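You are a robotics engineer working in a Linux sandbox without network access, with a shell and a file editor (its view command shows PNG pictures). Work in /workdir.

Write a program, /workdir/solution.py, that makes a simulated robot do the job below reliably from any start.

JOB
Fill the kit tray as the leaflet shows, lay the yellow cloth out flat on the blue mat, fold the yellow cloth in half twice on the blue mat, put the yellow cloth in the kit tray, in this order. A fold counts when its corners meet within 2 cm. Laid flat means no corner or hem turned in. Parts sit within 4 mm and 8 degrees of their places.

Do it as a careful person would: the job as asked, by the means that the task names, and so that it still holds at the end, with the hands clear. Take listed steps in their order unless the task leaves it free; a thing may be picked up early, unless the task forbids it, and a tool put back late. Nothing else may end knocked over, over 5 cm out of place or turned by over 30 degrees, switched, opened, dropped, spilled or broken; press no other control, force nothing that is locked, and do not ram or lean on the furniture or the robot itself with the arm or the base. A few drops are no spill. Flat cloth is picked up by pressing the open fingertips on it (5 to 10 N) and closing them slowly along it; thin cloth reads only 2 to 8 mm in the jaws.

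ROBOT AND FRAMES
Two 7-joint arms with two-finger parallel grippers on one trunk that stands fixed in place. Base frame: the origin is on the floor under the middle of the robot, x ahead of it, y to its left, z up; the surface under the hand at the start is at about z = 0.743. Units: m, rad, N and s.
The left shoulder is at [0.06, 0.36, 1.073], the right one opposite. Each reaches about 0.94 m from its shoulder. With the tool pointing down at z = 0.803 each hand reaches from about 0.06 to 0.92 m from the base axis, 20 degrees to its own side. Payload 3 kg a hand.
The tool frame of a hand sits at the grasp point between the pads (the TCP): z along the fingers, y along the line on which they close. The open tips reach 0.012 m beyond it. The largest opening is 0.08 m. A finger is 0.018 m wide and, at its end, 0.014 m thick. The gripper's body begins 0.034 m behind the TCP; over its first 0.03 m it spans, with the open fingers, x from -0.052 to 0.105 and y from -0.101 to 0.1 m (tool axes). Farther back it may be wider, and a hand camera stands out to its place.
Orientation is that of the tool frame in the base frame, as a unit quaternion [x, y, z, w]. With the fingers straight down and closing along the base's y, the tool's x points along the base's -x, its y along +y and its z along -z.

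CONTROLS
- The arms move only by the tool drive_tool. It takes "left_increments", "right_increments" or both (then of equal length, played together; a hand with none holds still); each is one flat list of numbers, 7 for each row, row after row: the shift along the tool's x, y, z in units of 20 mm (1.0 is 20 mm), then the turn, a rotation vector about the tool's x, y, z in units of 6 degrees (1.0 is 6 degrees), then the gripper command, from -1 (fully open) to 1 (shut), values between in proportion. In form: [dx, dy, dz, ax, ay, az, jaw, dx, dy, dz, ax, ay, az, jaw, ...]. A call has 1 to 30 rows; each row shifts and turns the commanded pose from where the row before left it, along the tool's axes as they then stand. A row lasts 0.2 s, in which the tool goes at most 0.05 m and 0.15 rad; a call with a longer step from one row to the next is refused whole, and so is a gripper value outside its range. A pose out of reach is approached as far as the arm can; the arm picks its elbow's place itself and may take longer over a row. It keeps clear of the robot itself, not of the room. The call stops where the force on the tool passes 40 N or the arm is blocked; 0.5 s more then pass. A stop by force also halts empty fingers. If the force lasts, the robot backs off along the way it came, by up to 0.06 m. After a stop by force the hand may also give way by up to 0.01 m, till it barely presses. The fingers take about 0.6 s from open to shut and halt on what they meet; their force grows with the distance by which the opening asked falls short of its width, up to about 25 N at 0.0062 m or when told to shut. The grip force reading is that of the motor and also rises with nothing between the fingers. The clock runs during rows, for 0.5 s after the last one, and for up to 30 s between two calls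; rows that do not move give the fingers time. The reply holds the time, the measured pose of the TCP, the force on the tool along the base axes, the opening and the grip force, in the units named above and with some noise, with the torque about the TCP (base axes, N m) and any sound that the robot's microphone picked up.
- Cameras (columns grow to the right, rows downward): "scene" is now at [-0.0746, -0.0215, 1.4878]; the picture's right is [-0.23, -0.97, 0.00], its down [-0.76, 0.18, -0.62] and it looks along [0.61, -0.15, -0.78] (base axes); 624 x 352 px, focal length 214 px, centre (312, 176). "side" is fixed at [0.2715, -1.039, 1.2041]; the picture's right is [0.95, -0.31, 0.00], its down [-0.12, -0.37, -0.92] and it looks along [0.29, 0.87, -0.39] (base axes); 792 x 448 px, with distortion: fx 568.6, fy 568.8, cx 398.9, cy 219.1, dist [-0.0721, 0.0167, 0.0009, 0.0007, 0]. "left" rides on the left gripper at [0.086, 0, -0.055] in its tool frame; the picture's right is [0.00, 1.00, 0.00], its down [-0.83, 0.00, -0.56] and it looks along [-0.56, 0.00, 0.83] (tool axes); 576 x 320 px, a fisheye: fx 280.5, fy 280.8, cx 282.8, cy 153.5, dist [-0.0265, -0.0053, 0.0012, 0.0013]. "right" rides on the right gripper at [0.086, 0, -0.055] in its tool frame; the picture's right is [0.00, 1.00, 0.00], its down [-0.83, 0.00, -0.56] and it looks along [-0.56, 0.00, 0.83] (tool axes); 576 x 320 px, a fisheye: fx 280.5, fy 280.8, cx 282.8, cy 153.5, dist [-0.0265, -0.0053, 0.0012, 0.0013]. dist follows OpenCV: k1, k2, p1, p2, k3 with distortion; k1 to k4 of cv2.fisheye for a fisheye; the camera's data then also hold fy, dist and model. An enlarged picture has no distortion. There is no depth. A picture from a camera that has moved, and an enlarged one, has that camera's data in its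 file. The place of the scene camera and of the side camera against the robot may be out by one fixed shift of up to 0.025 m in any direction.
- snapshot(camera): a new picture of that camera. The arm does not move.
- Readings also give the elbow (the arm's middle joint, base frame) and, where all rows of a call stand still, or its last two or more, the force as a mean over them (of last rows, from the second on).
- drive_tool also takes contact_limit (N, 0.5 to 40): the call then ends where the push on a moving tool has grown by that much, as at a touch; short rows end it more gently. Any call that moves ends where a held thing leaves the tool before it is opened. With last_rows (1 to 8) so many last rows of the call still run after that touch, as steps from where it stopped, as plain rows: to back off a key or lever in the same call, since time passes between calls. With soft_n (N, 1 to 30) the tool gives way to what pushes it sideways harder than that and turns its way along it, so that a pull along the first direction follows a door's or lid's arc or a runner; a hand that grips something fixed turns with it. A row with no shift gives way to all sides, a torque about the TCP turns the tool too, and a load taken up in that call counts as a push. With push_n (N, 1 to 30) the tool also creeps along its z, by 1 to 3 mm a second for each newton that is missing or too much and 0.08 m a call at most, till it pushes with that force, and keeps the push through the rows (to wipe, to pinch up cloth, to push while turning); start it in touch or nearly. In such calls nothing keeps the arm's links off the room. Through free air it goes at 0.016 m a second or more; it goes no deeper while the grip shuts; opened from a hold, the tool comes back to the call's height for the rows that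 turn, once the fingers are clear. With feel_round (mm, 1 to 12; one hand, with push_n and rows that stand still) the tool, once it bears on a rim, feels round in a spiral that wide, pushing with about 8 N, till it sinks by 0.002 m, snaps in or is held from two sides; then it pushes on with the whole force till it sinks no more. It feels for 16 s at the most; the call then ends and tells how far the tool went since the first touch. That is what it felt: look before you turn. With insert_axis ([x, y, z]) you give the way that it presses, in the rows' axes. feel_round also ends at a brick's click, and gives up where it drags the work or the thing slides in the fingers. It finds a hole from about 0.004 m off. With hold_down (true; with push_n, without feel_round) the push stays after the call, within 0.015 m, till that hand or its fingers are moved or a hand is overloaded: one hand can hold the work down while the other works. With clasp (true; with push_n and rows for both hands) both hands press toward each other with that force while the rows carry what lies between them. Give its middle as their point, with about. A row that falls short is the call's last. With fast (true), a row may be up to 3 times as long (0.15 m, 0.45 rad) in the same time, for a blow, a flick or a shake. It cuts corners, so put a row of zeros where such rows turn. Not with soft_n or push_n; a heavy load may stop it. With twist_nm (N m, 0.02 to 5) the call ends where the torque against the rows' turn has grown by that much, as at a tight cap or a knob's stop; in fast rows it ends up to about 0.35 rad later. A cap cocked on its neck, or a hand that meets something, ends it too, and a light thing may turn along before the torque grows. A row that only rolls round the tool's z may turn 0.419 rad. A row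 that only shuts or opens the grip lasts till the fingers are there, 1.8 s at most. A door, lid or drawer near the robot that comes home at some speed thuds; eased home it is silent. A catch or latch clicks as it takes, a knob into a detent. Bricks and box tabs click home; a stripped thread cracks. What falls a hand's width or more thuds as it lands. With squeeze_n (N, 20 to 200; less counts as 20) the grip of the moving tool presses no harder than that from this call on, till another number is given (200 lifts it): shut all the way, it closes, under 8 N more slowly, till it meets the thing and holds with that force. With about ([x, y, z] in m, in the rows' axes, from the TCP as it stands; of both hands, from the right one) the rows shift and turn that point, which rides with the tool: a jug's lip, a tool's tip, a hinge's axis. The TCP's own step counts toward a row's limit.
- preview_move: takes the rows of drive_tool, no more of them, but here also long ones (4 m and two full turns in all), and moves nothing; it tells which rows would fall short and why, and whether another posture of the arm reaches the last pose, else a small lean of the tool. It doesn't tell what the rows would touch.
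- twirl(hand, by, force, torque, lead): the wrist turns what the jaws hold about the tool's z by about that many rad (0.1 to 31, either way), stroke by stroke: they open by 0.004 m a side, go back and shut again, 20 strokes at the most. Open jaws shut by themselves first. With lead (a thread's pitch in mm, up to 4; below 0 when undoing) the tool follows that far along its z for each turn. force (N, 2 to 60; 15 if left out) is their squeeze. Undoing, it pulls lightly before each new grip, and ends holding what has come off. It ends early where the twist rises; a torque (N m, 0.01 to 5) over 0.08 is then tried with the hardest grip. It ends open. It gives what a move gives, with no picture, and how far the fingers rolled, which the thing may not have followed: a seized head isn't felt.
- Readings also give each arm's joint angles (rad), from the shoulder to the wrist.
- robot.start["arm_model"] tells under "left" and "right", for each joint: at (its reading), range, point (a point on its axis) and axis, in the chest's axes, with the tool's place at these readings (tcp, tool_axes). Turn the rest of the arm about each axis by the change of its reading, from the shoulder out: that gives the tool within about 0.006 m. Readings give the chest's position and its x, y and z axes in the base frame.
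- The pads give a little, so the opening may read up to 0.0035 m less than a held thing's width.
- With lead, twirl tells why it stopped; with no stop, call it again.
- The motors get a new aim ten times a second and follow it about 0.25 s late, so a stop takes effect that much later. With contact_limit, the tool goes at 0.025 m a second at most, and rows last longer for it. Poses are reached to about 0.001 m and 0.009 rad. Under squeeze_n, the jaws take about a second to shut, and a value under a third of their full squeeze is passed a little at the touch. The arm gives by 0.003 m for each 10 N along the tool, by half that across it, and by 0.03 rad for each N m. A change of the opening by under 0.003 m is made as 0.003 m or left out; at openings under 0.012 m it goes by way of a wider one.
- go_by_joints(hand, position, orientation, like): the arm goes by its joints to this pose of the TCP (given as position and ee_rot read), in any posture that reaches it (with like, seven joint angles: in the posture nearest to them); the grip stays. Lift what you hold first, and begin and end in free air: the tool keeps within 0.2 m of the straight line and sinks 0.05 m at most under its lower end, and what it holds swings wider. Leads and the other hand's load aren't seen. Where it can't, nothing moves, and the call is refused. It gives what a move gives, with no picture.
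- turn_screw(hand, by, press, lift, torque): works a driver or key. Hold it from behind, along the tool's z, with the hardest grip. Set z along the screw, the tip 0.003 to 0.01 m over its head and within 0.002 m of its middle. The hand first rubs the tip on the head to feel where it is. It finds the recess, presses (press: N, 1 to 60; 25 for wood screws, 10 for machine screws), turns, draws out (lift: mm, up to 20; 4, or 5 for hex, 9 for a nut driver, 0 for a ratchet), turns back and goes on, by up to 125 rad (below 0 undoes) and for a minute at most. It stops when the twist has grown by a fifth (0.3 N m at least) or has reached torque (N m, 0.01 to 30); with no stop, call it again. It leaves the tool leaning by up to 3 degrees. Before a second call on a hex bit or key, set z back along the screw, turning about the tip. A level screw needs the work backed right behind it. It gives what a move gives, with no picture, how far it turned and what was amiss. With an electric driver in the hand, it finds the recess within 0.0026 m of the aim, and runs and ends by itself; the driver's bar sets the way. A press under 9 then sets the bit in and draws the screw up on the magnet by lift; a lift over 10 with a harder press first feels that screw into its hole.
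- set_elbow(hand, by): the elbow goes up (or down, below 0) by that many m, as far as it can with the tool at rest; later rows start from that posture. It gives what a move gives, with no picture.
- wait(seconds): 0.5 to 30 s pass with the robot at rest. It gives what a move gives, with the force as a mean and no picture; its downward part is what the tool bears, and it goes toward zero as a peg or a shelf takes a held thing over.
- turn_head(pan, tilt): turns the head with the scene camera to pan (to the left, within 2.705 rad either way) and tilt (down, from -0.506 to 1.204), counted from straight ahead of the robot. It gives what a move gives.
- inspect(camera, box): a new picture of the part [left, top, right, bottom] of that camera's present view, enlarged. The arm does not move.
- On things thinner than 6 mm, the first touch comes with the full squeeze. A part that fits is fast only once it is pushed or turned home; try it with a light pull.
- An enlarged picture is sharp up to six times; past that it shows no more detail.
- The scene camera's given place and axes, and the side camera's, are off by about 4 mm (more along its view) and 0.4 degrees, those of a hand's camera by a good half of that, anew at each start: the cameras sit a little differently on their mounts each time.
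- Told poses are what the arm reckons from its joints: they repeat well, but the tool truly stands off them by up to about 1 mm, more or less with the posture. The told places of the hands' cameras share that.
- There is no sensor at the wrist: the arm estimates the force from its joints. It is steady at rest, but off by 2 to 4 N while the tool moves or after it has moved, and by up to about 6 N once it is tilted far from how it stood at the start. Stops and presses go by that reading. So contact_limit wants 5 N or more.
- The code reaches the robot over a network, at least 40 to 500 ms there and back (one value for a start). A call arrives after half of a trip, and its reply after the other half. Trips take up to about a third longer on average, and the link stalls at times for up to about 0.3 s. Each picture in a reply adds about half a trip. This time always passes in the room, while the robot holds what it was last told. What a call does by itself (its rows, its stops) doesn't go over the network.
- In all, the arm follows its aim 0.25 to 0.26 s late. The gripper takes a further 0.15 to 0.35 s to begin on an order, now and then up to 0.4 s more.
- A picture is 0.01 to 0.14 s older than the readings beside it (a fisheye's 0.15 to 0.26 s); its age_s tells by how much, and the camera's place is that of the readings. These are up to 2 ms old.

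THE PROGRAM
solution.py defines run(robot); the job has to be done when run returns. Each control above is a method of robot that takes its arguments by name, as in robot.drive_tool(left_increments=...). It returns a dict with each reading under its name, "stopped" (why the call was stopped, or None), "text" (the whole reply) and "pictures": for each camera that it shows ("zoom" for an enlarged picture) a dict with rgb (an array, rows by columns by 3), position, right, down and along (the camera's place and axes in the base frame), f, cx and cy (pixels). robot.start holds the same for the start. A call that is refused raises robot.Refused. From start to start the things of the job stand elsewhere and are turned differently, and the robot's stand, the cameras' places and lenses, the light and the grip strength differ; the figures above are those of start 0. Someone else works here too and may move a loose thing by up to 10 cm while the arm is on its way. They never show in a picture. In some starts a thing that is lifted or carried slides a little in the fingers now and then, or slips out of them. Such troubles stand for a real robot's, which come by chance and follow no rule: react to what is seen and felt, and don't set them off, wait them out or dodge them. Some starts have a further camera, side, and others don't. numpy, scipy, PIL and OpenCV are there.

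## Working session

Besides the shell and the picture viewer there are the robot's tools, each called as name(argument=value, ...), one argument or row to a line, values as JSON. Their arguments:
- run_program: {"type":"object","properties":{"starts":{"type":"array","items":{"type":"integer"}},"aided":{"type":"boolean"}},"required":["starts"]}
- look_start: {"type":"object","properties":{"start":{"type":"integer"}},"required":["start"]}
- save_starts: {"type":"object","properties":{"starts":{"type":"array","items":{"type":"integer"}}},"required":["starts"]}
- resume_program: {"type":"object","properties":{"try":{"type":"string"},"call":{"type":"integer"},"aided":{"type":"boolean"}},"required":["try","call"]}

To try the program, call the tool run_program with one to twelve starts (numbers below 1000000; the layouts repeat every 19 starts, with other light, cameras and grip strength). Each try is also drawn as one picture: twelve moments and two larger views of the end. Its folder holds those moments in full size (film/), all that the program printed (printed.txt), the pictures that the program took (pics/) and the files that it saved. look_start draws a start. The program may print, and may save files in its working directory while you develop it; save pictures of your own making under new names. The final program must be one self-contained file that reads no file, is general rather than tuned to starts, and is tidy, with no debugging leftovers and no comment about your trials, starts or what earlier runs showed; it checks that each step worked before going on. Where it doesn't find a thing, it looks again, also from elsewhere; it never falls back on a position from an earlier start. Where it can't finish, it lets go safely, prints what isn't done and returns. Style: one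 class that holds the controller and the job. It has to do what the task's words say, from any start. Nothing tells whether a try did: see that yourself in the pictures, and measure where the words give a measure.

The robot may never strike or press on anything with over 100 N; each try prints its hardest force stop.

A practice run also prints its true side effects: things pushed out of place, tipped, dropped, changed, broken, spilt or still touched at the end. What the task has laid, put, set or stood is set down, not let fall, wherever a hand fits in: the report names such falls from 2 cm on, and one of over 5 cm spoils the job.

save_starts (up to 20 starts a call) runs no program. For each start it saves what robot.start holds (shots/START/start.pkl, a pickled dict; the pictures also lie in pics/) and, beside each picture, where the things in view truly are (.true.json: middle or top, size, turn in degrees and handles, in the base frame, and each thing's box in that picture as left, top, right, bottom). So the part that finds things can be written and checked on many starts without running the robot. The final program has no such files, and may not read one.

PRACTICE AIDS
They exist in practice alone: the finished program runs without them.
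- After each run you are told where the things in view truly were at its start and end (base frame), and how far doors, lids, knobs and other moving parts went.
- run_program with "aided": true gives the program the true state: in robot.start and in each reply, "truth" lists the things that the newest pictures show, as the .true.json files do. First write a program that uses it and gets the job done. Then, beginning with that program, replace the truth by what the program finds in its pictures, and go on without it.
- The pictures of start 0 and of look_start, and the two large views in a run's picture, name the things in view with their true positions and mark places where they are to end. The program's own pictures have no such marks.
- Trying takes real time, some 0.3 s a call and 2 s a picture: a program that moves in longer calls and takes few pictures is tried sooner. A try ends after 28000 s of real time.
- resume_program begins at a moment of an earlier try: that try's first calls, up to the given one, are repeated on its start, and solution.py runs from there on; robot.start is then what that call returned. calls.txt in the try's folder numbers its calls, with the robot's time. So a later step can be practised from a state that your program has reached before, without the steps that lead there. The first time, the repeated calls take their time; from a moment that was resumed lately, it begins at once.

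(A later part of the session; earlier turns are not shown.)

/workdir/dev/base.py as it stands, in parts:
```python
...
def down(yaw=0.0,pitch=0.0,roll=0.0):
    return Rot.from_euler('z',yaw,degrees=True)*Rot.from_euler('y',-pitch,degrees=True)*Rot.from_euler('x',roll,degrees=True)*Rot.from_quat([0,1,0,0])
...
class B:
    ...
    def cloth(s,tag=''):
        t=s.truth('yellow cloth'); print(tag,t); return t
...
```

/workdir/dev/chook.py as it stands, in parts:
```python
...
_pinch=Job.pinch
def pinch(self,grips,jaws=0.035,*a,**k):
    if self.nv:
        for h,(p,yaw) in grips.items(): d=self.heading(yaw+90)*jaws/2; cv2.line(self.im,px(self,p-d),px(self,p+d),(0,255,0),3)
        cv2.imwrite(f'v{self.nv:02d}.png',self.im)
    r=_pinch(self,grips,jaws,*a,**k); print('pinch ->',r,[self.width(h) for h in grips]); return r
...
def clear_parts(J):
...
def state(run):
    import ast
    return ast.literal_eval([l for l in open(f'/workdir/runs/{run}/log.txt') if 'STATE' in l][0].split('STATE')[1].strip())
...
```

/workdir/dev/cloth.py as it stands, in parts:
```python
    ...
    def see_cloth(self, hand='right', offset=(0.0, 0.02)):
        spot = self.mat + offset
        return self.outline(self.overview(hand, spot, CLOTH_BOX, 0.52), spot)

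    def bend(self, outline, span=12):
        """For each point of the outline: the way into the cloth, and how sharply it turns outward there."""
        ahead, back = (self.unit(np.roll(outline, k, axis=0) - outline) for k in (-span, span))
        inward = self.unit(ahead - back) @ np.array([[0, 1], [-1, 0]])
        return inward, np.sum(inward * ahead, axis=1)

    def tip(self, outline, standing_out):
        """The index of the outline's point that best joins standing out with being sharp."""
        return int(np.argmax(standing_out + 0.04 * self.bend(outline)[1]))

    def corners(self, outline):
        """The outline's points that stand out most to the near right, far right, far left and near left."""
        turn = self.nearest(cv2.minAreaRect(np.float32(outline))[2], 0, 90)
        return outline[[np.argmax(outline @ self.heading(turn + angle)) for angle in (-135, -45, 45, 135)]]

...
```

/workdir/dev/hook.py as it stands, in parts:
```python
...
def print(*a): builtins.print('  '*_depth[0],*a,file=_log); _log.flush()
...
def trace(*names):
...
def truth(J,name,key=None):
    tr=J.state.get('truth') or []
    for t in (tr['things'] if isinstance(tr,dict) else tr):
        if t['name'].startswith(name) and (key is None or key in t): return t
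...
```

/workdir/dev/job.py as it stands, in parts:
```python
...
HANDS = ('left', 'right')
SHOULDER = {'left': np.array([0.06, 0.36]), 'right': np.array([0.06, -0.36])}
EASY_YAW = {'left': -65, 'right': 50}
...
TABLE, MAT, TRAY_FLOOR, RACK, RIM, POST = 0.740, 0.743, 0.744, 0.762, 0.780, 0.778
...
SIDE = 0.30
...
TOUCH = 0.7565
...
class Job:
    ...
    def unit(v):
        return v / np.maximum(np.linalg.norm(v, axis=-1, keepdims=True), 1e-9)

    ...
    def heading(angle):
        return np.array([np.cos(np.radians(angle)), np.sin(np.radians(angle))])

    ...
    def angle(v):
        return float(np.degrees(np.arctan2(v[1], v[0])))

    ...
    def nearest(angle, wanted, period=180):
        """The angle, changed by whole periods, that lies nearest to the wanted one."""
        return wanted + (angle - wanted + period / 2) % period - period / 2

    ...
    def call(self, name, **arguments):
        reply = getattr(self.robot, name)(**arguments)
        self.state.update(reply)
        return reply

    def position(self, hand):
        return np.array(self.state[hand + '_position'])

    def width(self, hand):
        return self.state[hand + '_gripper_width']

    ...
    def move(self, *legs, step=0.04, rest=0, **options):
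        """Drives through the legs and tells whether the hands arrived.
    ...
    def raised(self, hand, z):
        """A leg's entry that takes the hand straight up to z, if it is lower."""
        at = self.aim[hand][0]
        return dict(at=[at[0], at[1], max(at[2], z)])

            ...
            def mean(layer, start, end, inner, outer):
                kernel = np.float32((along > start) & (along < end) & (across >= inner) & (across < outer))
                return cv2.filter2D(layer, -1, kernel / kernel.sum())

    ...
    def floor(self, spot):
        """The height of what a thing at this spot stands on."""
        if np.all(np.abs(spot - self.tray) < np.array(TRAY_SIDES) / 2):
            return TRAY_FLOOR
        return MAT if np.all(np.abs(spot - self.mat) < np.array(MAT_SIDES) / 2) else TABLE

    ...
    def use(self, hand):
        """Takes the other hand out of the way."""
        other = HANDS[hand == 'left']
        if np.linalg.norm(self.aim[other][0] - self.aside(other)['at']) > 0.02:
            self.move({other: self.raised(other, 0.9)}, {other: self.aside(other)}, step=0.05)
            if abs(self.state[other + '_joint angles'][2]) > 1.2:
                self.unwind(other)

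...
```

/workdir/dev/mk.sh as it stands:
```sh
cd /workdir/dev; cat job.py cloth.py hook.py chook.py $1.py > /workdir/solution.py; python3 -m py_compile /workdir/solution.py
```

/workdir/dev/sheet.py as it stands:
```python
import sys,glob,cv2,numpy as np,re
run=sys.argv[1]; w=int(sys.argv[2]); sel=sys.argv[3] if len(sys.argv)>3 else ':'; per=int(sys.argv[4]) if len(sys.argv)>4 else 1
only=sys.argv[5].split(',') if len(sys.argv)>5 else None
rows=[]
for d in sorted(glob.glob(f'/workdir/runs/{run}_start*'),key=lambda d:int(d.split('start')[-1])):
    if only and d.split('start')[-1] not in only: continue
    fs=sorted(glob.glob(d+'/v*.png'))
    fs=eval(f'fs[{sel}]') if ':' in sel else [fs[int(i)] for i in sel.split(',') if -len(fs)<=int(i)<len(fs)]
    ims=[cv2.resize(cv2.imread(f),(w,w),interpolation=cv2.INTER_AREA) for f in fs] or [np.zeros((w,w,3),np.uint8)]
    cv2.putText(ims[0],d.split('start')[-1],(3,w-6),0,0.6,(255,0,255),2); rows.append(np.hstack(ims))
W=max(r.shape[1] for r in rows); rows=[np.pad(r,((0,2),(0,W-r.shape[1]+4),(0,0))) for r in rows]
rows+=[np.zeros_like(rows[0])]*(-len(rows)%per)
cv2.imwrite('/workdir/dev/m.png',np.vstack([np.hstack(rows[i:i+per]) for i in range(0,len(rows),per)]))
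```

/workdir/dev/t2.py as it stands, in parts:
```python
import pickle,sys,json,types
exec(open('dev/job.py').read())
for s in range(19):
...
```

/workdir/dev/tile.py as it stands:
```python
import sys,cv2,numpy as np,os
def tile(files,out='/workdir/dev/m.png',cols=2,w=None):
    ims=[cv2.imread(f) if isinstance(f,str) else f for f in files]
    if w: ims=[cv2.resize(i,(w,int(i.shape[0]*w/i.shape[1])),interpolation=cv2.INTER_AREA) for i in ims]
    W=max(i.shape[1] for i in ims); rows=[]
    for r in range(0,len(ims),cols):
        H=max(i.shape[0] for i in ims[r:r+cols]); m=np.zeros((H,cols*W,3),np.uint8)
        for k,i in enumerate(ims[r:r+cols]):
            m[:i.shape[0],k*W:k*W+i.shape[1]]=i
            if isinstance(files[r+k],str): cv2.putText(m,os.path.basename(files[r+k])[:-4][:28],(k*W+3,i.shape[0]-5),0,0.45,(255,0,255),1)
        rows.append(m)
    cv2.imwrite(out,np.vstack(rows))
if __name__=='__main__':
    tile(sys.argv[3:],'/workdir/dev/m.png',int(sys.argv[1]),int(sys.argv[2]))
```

```bash
cd /workdir; d=runs/031_start1; grep -v -E "peak|~" $d/log.txt | cut -c1-190; rm dev/m.png; python3 dev/tile.py 4 380 $d/v0[2-7].png $d/s0*.png
```

```text
 VIEW 1 0 c=3 area 0.894 (0.93, [268, 267, 265, 258, 401, 346], 0.76) j3 -0.246 0.735
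 relay arr(556, 2) -1 1 t=234 c=3
   pinch -> True [0.0021, 0.0018]
   apart 0.25650009746586844 False
   hang [0.736  0.065  1.0466] [ 0.7357 -0.1919  1.0464] [[0.741, -0.225, 0.815], [0.714, -0.184, 1.009], [0.723, 0.085, 1.01], [0.724, 0.04, 0.818]]
   hang [0.736  0.065  1.0466] [ 0.7357 -0.1919  1.0464] [[0.741, -0.225, 0.815], [0.714, -0.184, 1.009], [0.723, 0.085, 1.01], [0.725, 0.04, 0.818]]
  relay -> True
 VIEW 2 flip c=20 area 0.757 (0.8, [188, 188, 276, 267, 363, 294], 0.762) j3 -0.29 0.436
 relay arr(523, 2) -1 1 t=274 c=20
   pinch -> False [0.0018, 0.0]
  relay -> False
 VIEW 3 flip c=29 area 0.727 (0.77, [186, 175, 275, 264, 359, 286], 0.762) j3 -0.309 0.433
 end t 296.9 calls 29 real 119
```

View /workdir/dev/m.png

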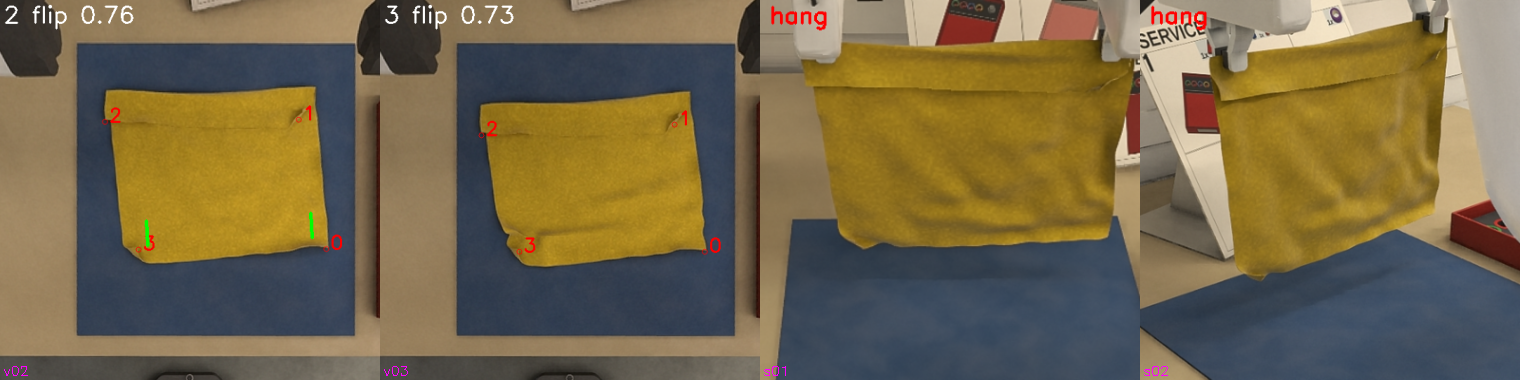

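```bash
cd /workdir; python3 - <<'E'
s=open('dev/cloth.py').read()
a=s.index("    def corners(")
s=s[:a]+'''    def corners(self, outline, turn=0):
        """The indices of the points that stand out most to the near right, far right, far left and near left."""
        turn = self.nearest(cv2.minAreaRect(np.float32(outline))[2], turn, 90)
        return [int(np.argmax(outline @ self.heading(turn + angle))) for angle in (-135, -45, 45, 135)]

    def square(self, outline, turn=0):
        """Where the edges meet at the four corners, and by how much the cloth falls short of each."""
        points, missing = [], []
        for i in self.corners(outline, turn):
            lines = [cv2.fitLine(np.float32(np.roll(outline, -i, axis=0)[part]), cv2.DIST_L1, 0, 1e-5, 1e-3).ravel()
                     for part in (np.s_[18:48], np.s_[-48:-18])]
            ways = np.stack([lines[0][:2], -lines[1][:2]], 1)
            if abs(np.linalg.det(ways)) < 0.5:
                points.append(outline[i])
                missing.append(0.03)
                continue
            point = lines[0][2:] + lines[0][:2] * np.linalg.solve(ways, lines[1][2:] - lines[0][2:])[0]
            out = self.unit(point - outline.mean(axis=0))
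            points.append(point)
            missing.append(point @ out - (outline @ out).max())
        return np.array(points), np.array(missing)

    @staticmethod
    def sides(points):
        """The lengths of the right, far, left and near side."""
        return np.linalg.norm(np.roll(points, -1, axis=0) - points, axis=1)

    @staticmethod
    def share(outline):
        """The outline's area as a share of the flat cloth's."""
        return cv2.contourArea(np.float32(outline)) / SIDE ** 2

    def find_cloth(self):
        """The outline, seen from above the mat or else from above the rest of the table."""
        for offset in ((0, 0.02), (0.08, 0.3), (-0.1, 0.3), (0, -0.3), (0.1, 0.45)):
            for _ in range(2):
                hand = 'left' if offset[1] > 0.17 else 'right'
                self.use(hand)
                outline = self.see_cloth(hand, offset)
                if outline is None:
                    break
                middle = outline.mean(axis=0) - self.mat
                if np.abs(middle - offset).max() < 0.13:
                    return outline
                offset = np.clip(middle, [-0.15, -0.35], [0.12, 0.45])
        raise LookupError('the cloth is not to be seen')

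    # ------------------------------------------------------------------ handling the cloth

    @staticmethod
    def farthest(hand, y, z):
        """The greatest x that the hand reaches with its fingers down."""
        radius = np.sqrt(0.719 ** 2 - (z - 0.863) ** 2) + 0.07
        return SHOULDER[hand][0] + np.sqrt(max(radius ** 2 - (y - SHOULDER[hand][1]) ** 2, 0))

    def holds_cloth(self, *hands):
        return all(self.opening[hand] == 0 and self.width(hand) > 0.0008 for hand in hands)

    def pair(self, middle, apart, z, direction=90, **more):
        """A leg for both hands side by side; direction is the way from the right one to the left one."""
        half = self.heading(direction) * apart / 2
        return {'left': dict(at=[*middle + half, z], yaw=direction - 180, **more),
                'right': dict(at=[*middle - half, z], yaw=direction, **more)}

    def across(self, right, left):
        """Grips for both hands at these spots, with the jaws closing across the line between them."""
        direction = self.nearest(self.angle(left - right), 90, 360)
        return {'left': (left, direction - 180), 'right': (right, direction)}

    def apart(self):
        return float(np.linalg.norm(self.aim['left'][0] - self.aim['right'][0]))

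    def touch(self, grips, jaws, lean=0):
        """Brings the fingertips down to just above the cloth; grips gives each hand its spot and yaw."""
        def leg(rise, wider=0.0, **more):
            return {hand: dict(at=[*spot + wider * self.unit(spot - middle), TOUCH - MAT + self.floor(spot) + rise],
                               yaw=yaw, pitch=lean, **more) for hand, (spot, yaw) in grips.items()}

        middle = np.mean([spot for spot, _ in grips.values()], axis=0)
        return self.move({hand: self.raised(hand, 0.84) for hand in grips}, leg(0.13, 0.08, jaws=jaws), leg(0.04),
                         dict(leg(0.012), step=0.015), dict(leg(0.002 + lean / 6000), step=0.004), step=0.05)

    def pinch(self, grips, jaws=0.045, lean=0):
        """Presses open fingertips on the cloth and closes them slowly along it."""
        if not self.touch(grips, jaws, lean):
            return False
        self.move({**{hand: {} for hand in grips}, 'rows': 5}, {**{hand: dict(jaws=0.0) for hand in grips}, 'rows': 4},
                  rest=3, push_n=9)
        self.move({hand: self.raised(hand, TOUCH + 0.03) for hand in grips}, step=0.015)
        return self.holds_cloth(*grips)

    def pinch_edge(self, hand, outline, i, inset):
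        inward = self.bend(outline)[0][i]
        return self.pinch({hand: (outline[i] + inset * inward, self.nearest(self.angle(inward) + 90, EASY_YAW[hand]))})

    def release(self, *hands, jaws=0.04):
        self.move({hand: dict(jaws=jaws) for hand in hands}, rest=1)
        self.move({hand: self.raised(hand, 0.85) for hand in hands}, step=0.025)

    def put_down(self):
        """Lowers what the hands hold, and opens them."""
        low = {hand: dict(at=[*self.aim[hand][0][:2], 0.775]) for hand in HANDS
               if self.holds_cloth(hand) and self.aim[hand][0][2] > 0.775}
        if low:
            self.move(low, step=0.02, contact_limit=12)
        self.release(*HANDS)

    def trail(self):
        """Lets the cloth hang from the left hand and draws it out over the mat, to the left."""
        y = max(self.mat[1] - 0.10, -0.17)
        x = np.clip(self.mat[0] - 0.05, 0.44, self.farthest('left', y, 1.17))
        self.move({'left': self.raised('left', 0.95)}, {'left': dict(at=[x, y + 0.05, 1.17], yaw=-90)},
                  {'left': dict(at=[x, y, 1.17])}, step=0.05, rest=2)
        self.move({'left': dict(at=[x, y + 0.12, 1.09])}, {'left': dict(at=[x, y + 0.38, 0.82])},
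                  {'left': dict(at=[x, y + 0.44, 0.775])}, step=0.045)
        if abs(self.state['left_joint angles'][2]) > 0.6:
            self.call('set_elbow', hand='left', by=0.2)
        return self.holds_cloth('left')

    def swing(self, end, apart, top, z, direction=90, way=1):
        """Swings the hanging cloth out behind the hands and lays it down, so that they arrive at the end."""
        size, forward = top - TOUCH, way * self.heading(direction - 90)
        legs = [dict(self.pair(end - back * size * forward, apart, TOUCH + rise * size, direction), rows=1)
                for back, rise in SWING]
        if not self.move(legs[0], rest=3):
            return False
        self.move(*legs[1:], dict(self.pair(end, apart, z + 0.01, direction), rows=2),
                  dict(self.pair(end, apart, z, direction), rows=2), fast=True)
        return self.holds_cloth(*HANDS)

    def spread(self, end, widest, z, way=1):
        """Lets the cloth hang taut between both hands and lays it down along x."""
        top = TOUCH + 0.29
        far = min(self.farthest('left', end[1] + 0.09, top), self.farthest('right', end[1] - 0.09, top))
        end = np.array([min(end[0], far - (0.28 if way < 0 else -0.03)), end[1]])
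        start, slack = end - [way * SWING[0][0] * 0.29, 0], np.clip(self.apart(), 0.21, widest - 0.03)
        if not self.move({hand: self.raised(hand, 0.9) for hand in HANDS}, self.pair(start, slack - 0.03, top, pitch=0),
                         dict(self.pair(start, slack - 0.005, top), step=0.004), rest=2):
            return False
        taut = not self.move(self.pair(start, widest, top), step=0.003, rest=2, contact_limit=6)
        print('apart', self.apart(), taut)
        return self.holds_cloth(*HANDS) and self.swing(end, self.apart() - 0.012 * taut, top, z, way=way)

    # ------------------------------------------------------------------ laying the cloth flat

    def far_tip(self, outline):
        """The index of the tip that lies farthest from the left hand, and each point's distance from that hand."""
        held = self.position('left')[:2]
        reach = np.linalg.norm(outline - held, axis=1)
        return self.tip(outline, reach * (outline[:, 1] < held[1])), reach

    def unfold(self, outline):
        """Finds two neighbouring corners of the bunched cloth and spreads it by them."""
        within = np.linalg.norm(outline - SHOULDER['left'], axis=1) < 0.78
        i = self.tip(outline, np.linalg.norm(outline - outline.mean(axis=0), axis=1) * within)
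        for needed in (0.32, 0.28, 0.27, 0.26):
            self.use('left')
            if not (self.pinch_edge('left', outline, i, 0.025) and self.trail()):
                return False
            outline = self.see_cloth(offset=(-0.04, 0.03))
            i, reach = self.far_tip(outline)
            print('length', reach[i])
            if reach[i] > needed:
                break
            self.release('left')
        else:
            return False
        for _ in range(3):
            j = max((i + 45) % len(outline), (i - 45) % len(outline), key=lambda j: reach[j])
            if self.pinch_edge('right', outline, j, 0.016):
                break
            outline = self.see_cloth(offset=(-0.04, 0.03))
            i, reach = self.far_tip(outline)
        else:
            return False
        if not self.spread(self.mat + [0.08, 0.05], 0.37, 0.775):
            return False
        self.release('right')
        for _ in range(3):
            outline = self.see_cloth(offset=(-0.04, -0.03))
            if self.pinch_edge('right', outline, self.tip(outline, -outline[:, 0]), 0.022):
                return self.spread(self.mat + [0.10, 0.01], 0.275, 0.765)
        return False

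    def turn_over(self, outline, side):
        """Lifts the cloth by its far (side 1) or near (side -1) corners and lays it on its other face."""
        right, left = self.square(outline)[0][[1, 2] if side > 0 else [0, 3]]
        along = self.unit(left - right)
        inward = 0.016 * self.heading(self.angle(along) + 90 * side)
        return (self.pinch(self.across(right + inward + 0.022 * along, left + inward - 0.022 * along))
                and self.spread(self.mat + [-0.015 - 0.115 * side, 0.01], SIDE - 0.045, 0.765, -side))

    def iron(self, outline, k):
        """Holds the cloth's middle down with one hand and wipes outward over corner k with the other."""
        points = self.square(outline)[0]
        out = self.unit(points[k] - points.mean(axis=0))
        start, hold = points[k] - 0.06 * out, points[k] - 0.185 * out
        hand, other = HANDS[k < 2], HANDS[k >= 2]
        if self.touch(self.across(start, hold) if k < 2 else self.across(hold, start), 0.0):
            self.move({other: {}, 'rows': 5}, push_n=10, hold_down=True)
            end = [*points[k] + 0.04 * out, self.aim[hand][0][2]]
            self.move({hand: {}, 'rows': 6}, {hand: dict(at=end)}, step=0.008, push_n=3)
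        self.move({hand: self.raised(hand, 0.83) for hand in HANDS})

    def smooth(self, outline, side):
        """Presses on the two far or near corners and draws them outward and apart."""
        right, left = self.square(outline)[0][[1, 2] if side > 0 else [0, 3]]
        direction, inset = self.angle(left - right), 0.02
        along, out = self.heading(direction), self.heading(direction - 90 * side)
        if self.touch(self.across(right + inset * (along - out), left - inset * (along + out)), 0.0):
            middle, z, wide = (left + right) / 2, self.aim['left'][0][2], SIDE - inset - 0.004
            self.move({'left': {}, 'right': {}, 'rows': 5}, self.pair(middle, (self.apart() + wide) / 2, z, direction),
                      self.pair(middle, wide, z, direction), step=0.005, push_n=6)
        self.move({hand: self.raised(hand, 0.83) for hand in HANDS})

    def faults(self, outline):
        """For each corner, how much cloth is missing there or along its two sides, beyond what wrinkles explain."""
        points, missing = self.square(outline)
        short = 0.274 - self.sides(points)
        print('missing', np.round(missing * 1000), 'sides', np.round(self.sides(points) * 1000))
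        return np.maximum(missing - 0.006, np.maximum(short, np.roll(short, 1)) / 2)

    def lay_flat(self):
        for _ in range(8):
            outline = self.find_cloth()
            if self.share(outline) < 0.58:
                self.unfold(outline)
                self.put_down()
                continue
            ironed = []
            for _ in range(4):
                faults = self.faults(outline)
                faults[ironed] = 0
                if faults.max() <= 0:
                    break
                ironed.append(int(np.argmax(faults)))
                self.iron(outline, ironed[-1])
                outline = self.find_cloth()
            for side in (-1, 1):
                self.smooth(outline, side)
                outline = self.find_cloth()
            faults = self.faults(outline)
            if faults.max() <= 0:
                return outline
            self.turn_over(outline, 1 if faults[[0, 3]].max() > faults[[1, 2]].max() + 0.003 else -1)
            self.put_down()
        raise LookupError('the cloth could not be laid flat')

    # ------------------------------------------------------------------ folding

    def fold(self, outline, turn, direction, inset, lean):
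        """Lifts the cloth by the middles of its right and left side, and lays both halves down together."""
        points = self.square(outline, turn)[0]
        right, left = (points[0] + points[1]) / 2, (points[2] + points[3]) / 2
        along = self.unit(left - right)
        line = np.abs((outline - right) @ self.heading(self.angle(along) + 90)) < 0.012
        ends = (outline[line] - right) @ along
        right, left = right + (ends.min() + inset) * along, right + (ends.max() - inset) * along
        if not self.pinch(self.across(right, left), lean=lean):
            return False
        top, apart = TOUCH + 0.165, self.apart()
        end = np.array([min(self.mat[0], 0.61), self.mat[1] + 0.01]) + 0.055 * self.heading(direction - 90)
        return (self.move({hand: self.raised(hand, top) for hand in HANDS}, step=0.025)
                and self.swing(end, apart, top, 0.765, direction))
'''
open('dev/cloth.py','w').write(s)
s=open('dev/job.py').read()
s=s.replace("RELAY =","SWING = ((0.14, 1), (0.55, 1), (0.96, 1), (0.65, 0.79), (0.38, 0.38), (0.14, 0.12))\nRELAY =",1)
open('dev/job.py','w').write(s)
s=open('dev/chook.py').read()
s=s.replace("def pinch(self,grips,jaws=0.035,","def pinch(self,grips,jaws=0.045,")
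s+='''
for _n in ('iron','smooth','turn_over','unfold','fold'):
    def _w(self,o,*a,_f0=getattr(Job,_n),_n=_n):
        r=_f0(self,o,*a); self.tag=_n[:2]+(str(a[0]) if a else ''); return r
    setattr(Job,_n,_w)
def gaps(J):
    k=np.array(truth(J,'yellow cloth')['own_corners'])[:,:2]; D=np.linalg.norm(k[:,None]-k[None],axis=2)
    return sorted(int(D[i,j]*1000) for i in range(4) for j in range(i))
'''
open('dev/chook.py','w').write(s)
E
cat > dev/d2.py <<'E'
trace('unfold','turn_over','smooth','iron','fold','unwind')
def dev(J):
    clear_parts(J); J.use('left'); o=J.see_cloth('left',(0.1,0.3)); J.unfold(o); J.put_down()
    _fc=J.find_cloth
    def fc():
        if J.state['time']>750: raise LookupError('time')
        return _fc()
    J.find_cloth=fc
    o=J.lay_flat(); print('RES flat',truth(J,'yellow cloth')['lies_open'],'c',J.ncall)
    J.fold(o,0,135,0.018,0); J.put_down(); o=_fc(); print('RES f1',gaps(J)[:2],'c',J.ncall)
    J.fold(o,-45,45,0.012,12); J.put_down(); o=_fc(); print('RES f2',gaps(J))
E
sed -i 's/;  *s\/^ \*RES\/\/'"'"'/; s\/^ *RES\/\/; s\/^ *(iron|smooth|turn_over|unfold|fold) arr[^)]*\\) ?(-?[0-9]?).*\/\\1\\2\/'"'"'/; s/|^end/|^end|^ *(iron|turn_over|unfold) arr/' dev/ev.sh; cat dev/ev.sh
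sh dev/mk.sh d2
```

```text
cd /workdir; for d in $(ls -d runs/$1_start* | sort -t t -k3 -n); do echo "${d##*start}: $(grep -E 'length|SHORT|pinch ->|left the|passed its|blocked|Error|apart|^ *RES|^end|^ *(iron|turn_over|unfold) arr' $d/log.txt | sed -E 's/.*length (0\.[0-9]{3}).*/L\1/; s/.*apart (0\.[0-9]{3})[0-9]* (.).*/A\1\2/; s/.*pinch -> T.*/p/; s/.*pinch -> F[a-z]* (.*)/pF\1/; s/.*SHORT.*/SHORT/; s/.*left the tool.*/LOST/; s/.*passed its.*/FORCE/; s/.*blocked.*/BLOCK/; s/^ *RES//; s/^ *(iron|smooth|turn_over|unfold|fold) arr[^)]*\) ?(-?[0-9]?).*/\1\2/' | tr '\n' ' ')"; done
```

run_program(
  starts=[1,3,6,7,9,13,14,15],
  aided=true,
)

```text
start 1: the program ran to its end; ended at 764 s after 233 calls; force stops 0; side effects: none; picture: runs/032_start1/film.png
truly, at the start (base frame, m): green service fuse middle [0.555, 0.367, 0.765], turned 113.0 degrees; red service fuse middle [0.491, 0.33, 0.765], turned 99.0 degrees; blue service fuse middle [0.611, 0.164, 0.765], turned -81.0 degrees; yellow service fuse middle [0.492, 0.249, 0.765], turned -9.0 degrees; purple tape roll middle [0.579, 0.275, 0.749], turned 74.0 degrees; yellow cloth middle [0.803, 0.257, 0.758], its own corners [[0.84, 0.346, 0.741], [0.787, 0.277, 0.741], [0.7, 0.188, 0.741], [0.892, 0.2, 0.742]], 26% lying open; blue mat top [0.66, -0.07, 0.743], turned -90.0 degrees; kit tray top [0.59, -0.415, 0.744], turned -90.0 degrees; kit tray middle [0.63, -0.415, 0.76], turned -90.0 degrees
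truly, at the end (base frame, m): green service fuse middle [0.665, 0.569, 0.765], turned 21.0 degrees; red service fuse middle [0.605, 0.566, 0.765], turned 8.0 degrees; blue service fuse middle [0.543, 0.569, 0.765], turned -152.0 degrees; yellow service fuse middle [0.483, 0.569, 0.765], turned -66.0 degrees; purple tape roll middle [0.732, 0.568, 0.749], turned -7.0 degrees; yellow cloth middle [0.65, -0.054, 0.745], its own corners [[0.783, -0.212, 0.752], [0.529, -0.161, 0.744], [0.512, 0.103, 0.748], [0.771, 0.067, 0.757]], 93% lying open; blue mat top [0.66, -0.07, 0.743], turned -90.0 degrees; kit tray top [0.59, -0.415, 0.744], turned -90.0 degrees; kit tray middle [0.63, -0.415, 0.76], turned -90.0 degrees; service kit leaflet middle [1.054, -0.219, 0.873], turned -77.0 degrees
EXC at
    outline = self.find_cloth()
  File "solution.py", line 1051, in fc
    if J.state['time']>750: raise LookupError('time')
                            ^^^^^^^^^^^^^^^^^^^^^^^^^
LookupError: time

start 3: the program ran to its end; ended at 753 s after 235 calls; force stops 0; side effects: none; picture: runs/032_start3/film.png
truly, at the start (base frame, m): green service fuse middle [0.536, 0.388, 0.765], turned -107.0 degrees; red service fuse middle [0.542, 0.439, 0.765], turned 121.0 degrees; blue service fuse middle [0.452, 0.457, 0.765], turned 46.0 degrees; yellow service fuse middle [0.427, 0.223, 0.765], turned 49.0 degrees; purple tape roll middle [0.519, 0.29, 0.749], turned 51.0 degrees; yellow cloth middle [0.706, 0.253, 0.758], its own corners [[0.742, 0.346, 0.741], [0.7, 0.27, 0.741], [0.62, 0.17, 0.744], [0.647, 0.289, 0.741]], 24% lying open; blue mat top [0.61, -0.02, 0.743], turned -90.0 degrees; kit tray top [0.54, -0.365, 0.744], turned -90.0 degrees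; kit tray middle [0.58, -0.365, 0.76], turned -90.0 degrees
truly, at the end (base frame, m): green service fuse middle [0.61, 0.622, 0.765], turned 159.0 degrees; red service fuse middle [0.553, 0.622, 0.765], turned -27.0 degrees; blue service fuse middle [0.492, 0.623, 0.765], turned -57.0 degrees; yellow service fuse middle [0.434, 0.623, 0.765], turned -20.0 degrees; purple tape roll middle [0.679, 0.624, 0.749], turned -30.0 degrees; yellow cloth middle [0.682, 0.016, 0.751], its own corners [[0.521, 0.077, 0.752], [0.667, -0.155, 0.764], [0.711, -0.075, 0.749], [0.694, 0.167, 0.745]], 56% lying open; blue mat top [0.61, -0.02, 0.743], turned -90.0 degrees; kit tray top [0.54, -0.365, 0.744], turned -90.0 degrees
EXC at
    outline = self.find_cloth()
  File "solution.py", line 1051, in fc
    if J.state['time']>750: raise LookupError('time')
                            ^^^^^^^^^^^^^^^^^^^^^^^^^
LookupError: time

start 6: the program ran to its end; ended at 829 s after 247 calls; force stops 0; side effects: none; picture: runs/032_start6/film.png
truly, at the start (base frame, m): green service fuse middle [0.554, 0.199, 0.765], turned 24.0 degrees; red service fuse middle [0.615, 0.169, 0.765], turned -7.0 degrees; blue service fuse middle [0.499, 0.191, 0.765], turned 0.0 degrees; yellow service fuse middle [0.533, 0.306, 0.765], turned -10.0 degrees; purple tape roll middle [0.673, 0.327, 0.749], turned 97.0 degrees; yellow cloth middle [0.746, 0.254, 0.758], its own corners [[0.816, 0.332, 0.741], [0.744, 0.291, 0.741], [0.62, 0.161, 0.74], [0.775, 0.275, 0.78]], 23% lying open; blue mat top [0.66, -0.07, 0.743], turned -90.0 degrees; kit tray top [0.59, -0.415, 0.744], turned -90.0 degrees; kit tray middle [0.63, -0.415, 0.76], turned -90.0 degrees; service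 kit leaflet middle [1.056, -0.248, 0.873], turned -93.0 degrees
truly, at the end (base frame, m): green service fuse middle [0.665, 0.568, 0.765], turned -48.0 degrees; red service fuse middle [0.604, 0.568, 0.765], turned -75.0 degrees; blue service fuse middle [0.543, 0.57, 0.765], turned -72.0 degrees; yellow service fuse middle [0.485, 0.569, 0.765], turned -96.0 degrees; purple tape roll middle [0.732, 0.567, 0.749], turned 11.0 degrees; yellow cloth middle [0.685, -0.093, 0.747], its own corners [[0.731, 0.04, 0.748], [0.749, -0.198, 0.751], [0.544, -0.228, 0.747], [0.575, 0.053, 0.744]], 75% lying open; blue mat top [0.66, -0.07, 0.743], turned -90.0 degrees; kit tray top [0.59, -0.415, 0.744], turned -90.0 degrees; kit tray middle [0.63, -0.415, 0.76], turned -90.0 degrees; service kit leaflet middle [1.056, -0.248, 0.873], turned -93.0 degrees
EXC at
    outline = self.find_cloth()
  File "solution.py", line 1051, in fc
    if J.state['time']>750: raise LookupError('time')
                            ^^^^^^^^^^^^^^^^^^^^^^^^^
LookupError: time

start 7: the program ran to its end; ended at 561 s after 180 calls; force stops 0; side effects: sk cloth is still touched; picture: runs/032_start7/film.png
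truly, at the start (base frame, m): green service fuse middle [0.37, 0.237, 0.765], turned 173.0 degrees; red service fuse middle [0.402, 0.105, 0.765], turned 164.0 degrees; blue service fuse middle [0.452, 0.141, 0.765], turned -154.0 degrees; yellow service fuse middle [0.472, 0.047, 0.765], turned -91.0 degrees; purple tape roll middle [0.557, 0.17, 0.749], turned -172.0 degrees; yellow cloth middle [0.681, 0.112, 0.759], its own corners [[0.714, 0.197, 0.741], [0.679, 0.109, 0.74], [0.588, 0.018, 0.744], [0.622, 0.169, 0.742]], 25% lying open; blue mat top [0.56, -0.17, 0.743], turned -90.0 degrees; kit tray top [0.49, -0.515, 0.744], turned -90.0 degrees; service kit leaflet middle [0.968, -0.365, 0.873], turned -96.0 degrees; kit tray middle [0.53, -0.515, 0.76], turned -90.0 degrees
truly, at the end (base frame, m): green service fuse middle [0.568, 0.472, 0.765], turned 105.0 degrees; red service fuse middle [0.504, 0.471, 0.765], turned 108.0 degrees; blue service fuse middle [0.444, 0.47, 0.765], turned 115.0 degrees; yellow service fuse middle [0.382, 0.469, 0.765], turned -144.0 degrees; purple tape roll middle [0.632, 0.471, 0.749], turned 119.0 degrees; yellow cloth middle [0.525, -0.166, 0.843], its own corners [[0.519, -0.015, 0.775], [0.549, -0.305, 0.776], [0.533, -0.319, 0.777], [0.515, -0.028, 0.775]], 9% lying open; blue mat top [0.56, -0.17, 0.743], turned -90.0 degrees; kit tray top [0.49, -0.515, 0.744], turned -90.0 degrees; kit tray middle [0.53, -0.515, 0.76], turned -90.0 degrees; service kit leaflet middle [0.968, -0.365, 0.873], turned -96.0 degrees
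EXC     return self._answer()
           ~~~~~~~~~~~~^^
Refused: row 1 steps farther than a row can; nothing moved

start 9: the program ran to its end; ended at 355 s after 102 calls; force stops 1, the hardest at 40 N; side effects: sk cloth is still touched; picture: runs/032_start9/film.png
truly, at the start (base frame, m): green service fuse middle [0.479, 0.261, 0.765], turned -166.0 degrees; red service fuse middle [0.541, 0.485, 0.765], turned -65.0 degrees; blue service fuse middle [0.476, 0.374, 0.765], turned -56.0 degrees; yellow service fuse middle [0.426, 0.331, 0.765], turned 90.0 degrees; purple tape roll middle [0.379, 0.45, 0.749], turned 112.0 degrees; yellow cloth middle [0.679, 0.313, 0.76], its own corners [[0.693, 0.427, 0.741], [0.664, 0.343, 0.741], [0.627, 0.194, 0.744], [0.613, 0.242, 0.741]], 22% lying open; blue mat top [0.56, 0.03, 0.743], turned -90.0 degrees; kit tray top [0.49, -0.315, 0.744], turned -90.0 degrees; kit tray middle [0.53, -0.315, 0.76], turned -90.0 degrees
truly, at the end (base frame, m): green service fuse middle [0.562, 0.675, 0.765], turned 117.0 degrees; red service fuse middle [0.506, 0.673, 0.765], turned -168.0 degrees; blue service fuse middle [0.444, 0.674, 0.765], turned -147.0 degrees; yellow service fuse middle [0.384, 0.675, 0.765], turned 6.0 degrees; purple tape roll middle [0.392, 0.401, 0.749], turned 100.0 degrees; yellow cloth middle [0.565, 0.049, 0.843], its own corners [[0.553, -0.098, 0.775], [0.574, -0.09, 0.778], [0.563, 0.176, 0.777], [0.546, 0.161, 0.775]], 11% lying open; blue mat top [0.56, 0.03, 0.743], turned -90.0 degrees; kit tray top [0.49, -0.315, 0.744], turned -90.0 degrees; kit tray middle [0.53, -0.315, 0.76], turned -90.0 degrees; service kit leaflet middle [0.908, -0.243, 0.873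], turned -87.0 degrees
EXC     return self._answer()
           ~~~~~~~~~~~~^^
Refused: row 1 steps farther than a row can; nothing moved

start 13: the program ran to its end; ended at 768 s after 229 calls; force stops 0; side effects: none; picture: runs/032_start13/film.png
truly, at the start (base frame, m): green service fuse middle [0.515, 0.286, 0.765], turned -145.0 degrees; red service fuse middle [0.492, 0.34, 0.765], turned 35.0 degrees; blue service fuse middle [0.385, 0.276, 0.765], turned 121.0 degrees; yellow service fuse middle [0.453, 0.168, 0.765], turned 53.0 degrees; purple tape roll middle [0.441, 0.429, 0.749], turned -129.0 degrees; yellow cloth middle [0.649, 0.293, 0.757], its own corners [[0.666, 0.39, 0.741], [0.646, 0.3, 0.741], [0.603, 0.157, 0.741], [0.578, 0.321, 0.742]], 26% lying open; blue mat top [0.56, -0.07, 0.743], turned -90.0 degrees; kit tray top [0.49, -0.415, 0.744], turned -90.0 degrees; kit tray middle [0.53, -0.415, 0.76], turned -90.0 degrees
truly, at the end (base frame, m): green service fuse middle [0.564, 0.573, 0.765], turned 135.0 degrees; red service fuse middle [0.502, 0.571, 0.765], turned -20.0 degrees; blue service fuse middle [0.441, 0.571, 0.765], turned 46.0 degrees; yellow service fuse middle [0.381, 0.571, 0.765], turned -13.0 degrees; purple tape roll middle [0.631, 0.572, 0.749], turned 131.0 degrees; yellow cloth middle [0.536, -0.061, 0.746], its own corners [[0.389, 0.081, 0.744], [0.682, 0.071, 0.744], [0.665, -0.215, 0.749], [0.414, -0.178, 0.744]], 88% lying open; blue mat top [0.56, -0.07, 0.743], turned -90.0 degrees; kit tray top [0.49, -0.415, 0.744], turned -90.0 degrees; kit tray middle [0.53, -0.415, 0.76], turned -90.0 degrees; service kit leaflet middle [0.933, -0.275, 0.873], turned -84.0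 degrees
EXC at
    outline = self.find_cloth()
  File "solution.py", line 1051, in fc
    if J.state['time']>750: raise LookupError('time')
                            ^^^^^^^^^^^^^^^^^^^^^^^^^
LookupError: time

start 14: the program ran to its end; ended at 623 s after 202 calls; force stops 0; side effects: sk cloth is still touched; picture: runs/032_start14/film.png
truly, at the start (base frame, m): green service fuse middle [0.336, 0.154, 0.765], turned 149.0 degrees; red service fuse middle [0.286, 0.209, 0.765], turned -110.0 degrees; blue service fuse middle [0.436, 0.285, 0.765], turned -32.0 degrees; yellow service fuse middle [0.267, 0.127, 0.765], turned 150.0 degrees; purple tape roll middle [0.411, 0.202, 0.749], turned -94.0 degrees; yellow cloth middle [0.585, 0.233, 0.759], its own corners [[0.637, 0.33, 0.741], [0.594, 0.263, 0.74], [0.512, 0.119, 0.741], [0.492, 0.223, 0.741]], 24% lying open; blue mat top [0.46, -0.12, 0.743], turned -90.0 degrees; kit tray top [0.39, -0.465, 0.744], turned -90.0 degrees; service kit leaflet middle [0.838, -0.326, 0.873], turned -79.0 degrees; kit tray middle [0.43, -0.465, 0.76], turned -90.0 degrees
truly, at the end (base frame, m): green service fuse middle [0.482, 0.524, 0.765], turned 96.0 degrees; red service fuse middle [0.288, 0.184, 0.751], turned 175.0 degrees; blue service fuse middle [0.357, 0.52, 0.765], turned -110.0 degrees; yellow service fuse middle [0.314, 0.231, 0.751], turned -125.0 degrees; purple tape roll middle [0.441, 0.275, 0.749], turned -117.0 degrees; yellow cloth middle [0.472, -0.1, 0.843], its own corners [[0.476, -0.247, 0.776], [0.495, 0.044, 0.784], [0.466, 0.052, 0.779], [0.468, -0.24, 0.775]], 9% lying open; blue mat top [0.46, -0.12, 0.743], turned -90.0 degrees; kit tray top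 [0.39, -0.465, 0.744], turned -90.0 degrees; kit tray middle [0.43, -0.465, 0.76], turned -90.0 degrees; service kit leaflet middle [0.838, -0.326, 0.873], turned -79.0 degrees
EXC     return self._answer()
           ~~~~~~~~~~~~^^
Refused: row 1 steps farther than a row can; nothing moved

start 15: the program ran to its end; ended at 782 s after 254 calls; force stops 0; side effects: none; picture: runs/032_start15/film.png
truly, at the start (base frame, m): green service fuse middle [0.674, 0.309, 0.765], turned 35.0 degrees; red service fuse middle [0.527, 0.264, 0.765], turned 65.0 degrees; blue service fuse middle [0.563, 0.342, 0.765], turned -23.0 degrees; yellow service fuse middle [0.568, 0.479, 0.765], turned -172.0 degrees; purple tape roll middle [0.603, 0.266, 0.749], turned -117.0 degrees; yellow cloth middle [0.792, 0.292, 0.759], its own corners [[0.838, 0.385, 0.741], [0.802, 0.308, 0.74], [0.694, 0.208, 0.741], [0.843, 0.267, 0.741]], 22% lying open; blue mat top [0.66, -0.02, 0.743], turned -90.0 degrees; kit tray top [0.59, -0.365, 0.744], turned -90.0 degrees; kit tray middle [0.63, -0.365, 0.76], turned -90.0 degrees
truly, at the end (base frame, m): green service fuse middle [0.659, 0.615, 0.765], turned -49.0 degrees; red service fuse middle [0.599, 0.617, 0.765], turned -16.0 degrees; blue service fuse middle [0.539, 0.617, 0.765], turned -109.0 degrees; yellow service fuse middle [0.48, 0.617, 0.765], turned 83.0 degrees; purple tape roll middle [0.729, 0.617, 0.749], turned 162.0 degrees; yellow cloth middle [0.654, -0.009, 0.746], its own corners [[0.772, -0.145, 0.763], [0.551, -0.114, 0.744], [0.513, 0.14, 0.745], [0.717, 0.12, 0.76]], 84% lying open; blue mat top [0.66, -0.02, 0.743], turned -90.0 degrees; kit tray top [0.59, -0.365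, 0.744], turned -90.0 degrees; kit tray middle [0.63, -0.365, 0.76], turned -90.0 degrees; service kit leaflet middle [1.04, -0.174, 0.873], turned -76.0 degrees
EXC at
    outline = self.find_cloth()
  File "solution.py", line 1051, in fc
    if J.state['time']>750: raise LookupError('time')
                            ^^^^^^^^^^^^^^^^^^^^^^^^^
LookupError: time
```

```bash
cd /workdir; sh dev/ev.sh 032; rm dev/m.png; python3 dev/sheet.py 032 150 2:15 1
```

```text
1: unfold p L0.291 p L0.285 p A0.294T p A0.275F iron2 iron1 SHORT SHORT SHORT iron0 SHORT iron3 turn_over-1 p A0.255F iron2 BLOCK iron0 iron1 turn_over-1 p A0.251F iron3 iron2 iron0 iron1 SHORT SHORT SHORT SHORT turn_over-1 p A0.255F iron0 iron2 BLOCK iron1     if J.state['time']>750: raise LookupError('time') LookupError: time 
3: unfold p L0.269 p L0.308 p LOST A0.291T unfold p L0.178 pF[0.0] unfold p L0.259 p L0.215 p L0.301 p A0.308T SHORT pF[0.052] SHORT pF[0.052] SHORT pF[0.0524] unfold p L0.293 p L0.277 p L0.264 p L0.277 p A0.307T p A0.275F unfold p L0.276 p L0.241 p L0.277 p A0.309T SHORT pF[0.0516] SHORT pF[0.0516] SHORT pF[0.052]     if J.state['time']>750: raise LookupError('time') LookupError: time 
6: unfold p L0.244 p L0.254 p L0.228 p L0.253 unfold p L0.202 p L0.287 p A0.271T p LOST A0.250T unfold p L0.148 p L0.249 p L0.317 p LOST A0.347T unfold p L0.177 p L0.282 p A0.277T SHORT pF[0.0513] SHORT pF[0.0524] SHORT pF[0.052] unfold p L0.321 p A0.318T p A0.260T unfold p L0.322 p A0.371F p A0.275F     if J.state['time']>750: raise LookupError('time') LookupError: time 
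7: unfold p L0.313 p L0.360 p A0.363T p A0.275F iron0 iron1 SHORT SHORT SHORT iron2 turn_over-1 p A0.253F iron0 iron1 iron2 turn_over1 p A0.255F iron1 iron0  flat 0.96 c 175 p     and self.swing(end, apart, top, 0.765, direction)) 
9: FORCE unfold p L0.318 p L0.332 p A0.339T SHORT pF[0.045] SHORT p A0.223T iron1 iron2 iron3  flat 0.94 c 97 p     and self.swing(end, apart, top, 0.765, direction)) 
13: unfold p L0.253 p L0.246 p L0.265 p L0.320 p A0.366F p A0.254T iron2 iron1 iron0 iron3 turn_over-1 p A0.255F iron0 iron1 SHORT SHORT SHORT iron2 SHORT iron3 turn_over1 p A0.255F iron1 BLOCK iron0 iron3 turn_over-1 p A0.253F iron0     if J.state['time']>750: raise LookupError('time') LookupError: time 
14: SHORT LOST unfold p L0.270 p L0.316 p LOST A0.362T unfold p L0.311 p L0.254 p L0.307 p A0.313T p A0.275F iron2 iron0 SHORT SHORT SHORT SHORT iron1 SHORT SHORT iron3 turn_over-1 p A0.254F iron0 BLOCK iron1 BLOCK iron2 iron3 SHORT  flat 0.95 c 197 p     and self.swing(end, apart, top, 0.765, direction)) 
15: unfold p L0.223 p L0.269 p L0.341 p A0.347T p A0.242T unfold p L0.265 p L0.200 p L0.268 p L0.204 unfold p L0.276 p L0.291 p A0.306T SHORT pF[0.0476] SHORT pF[0.0475] SHORT pF[0.0471] unfold p L0.266 p L0.233 p L0.206 p L0.348 p A0.368F p A0.270T iron1 BLOCK iron3 turn_over-1 p A0.255F     if J.state['time']>750: raise LookupError('time') LookupError: time 
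```

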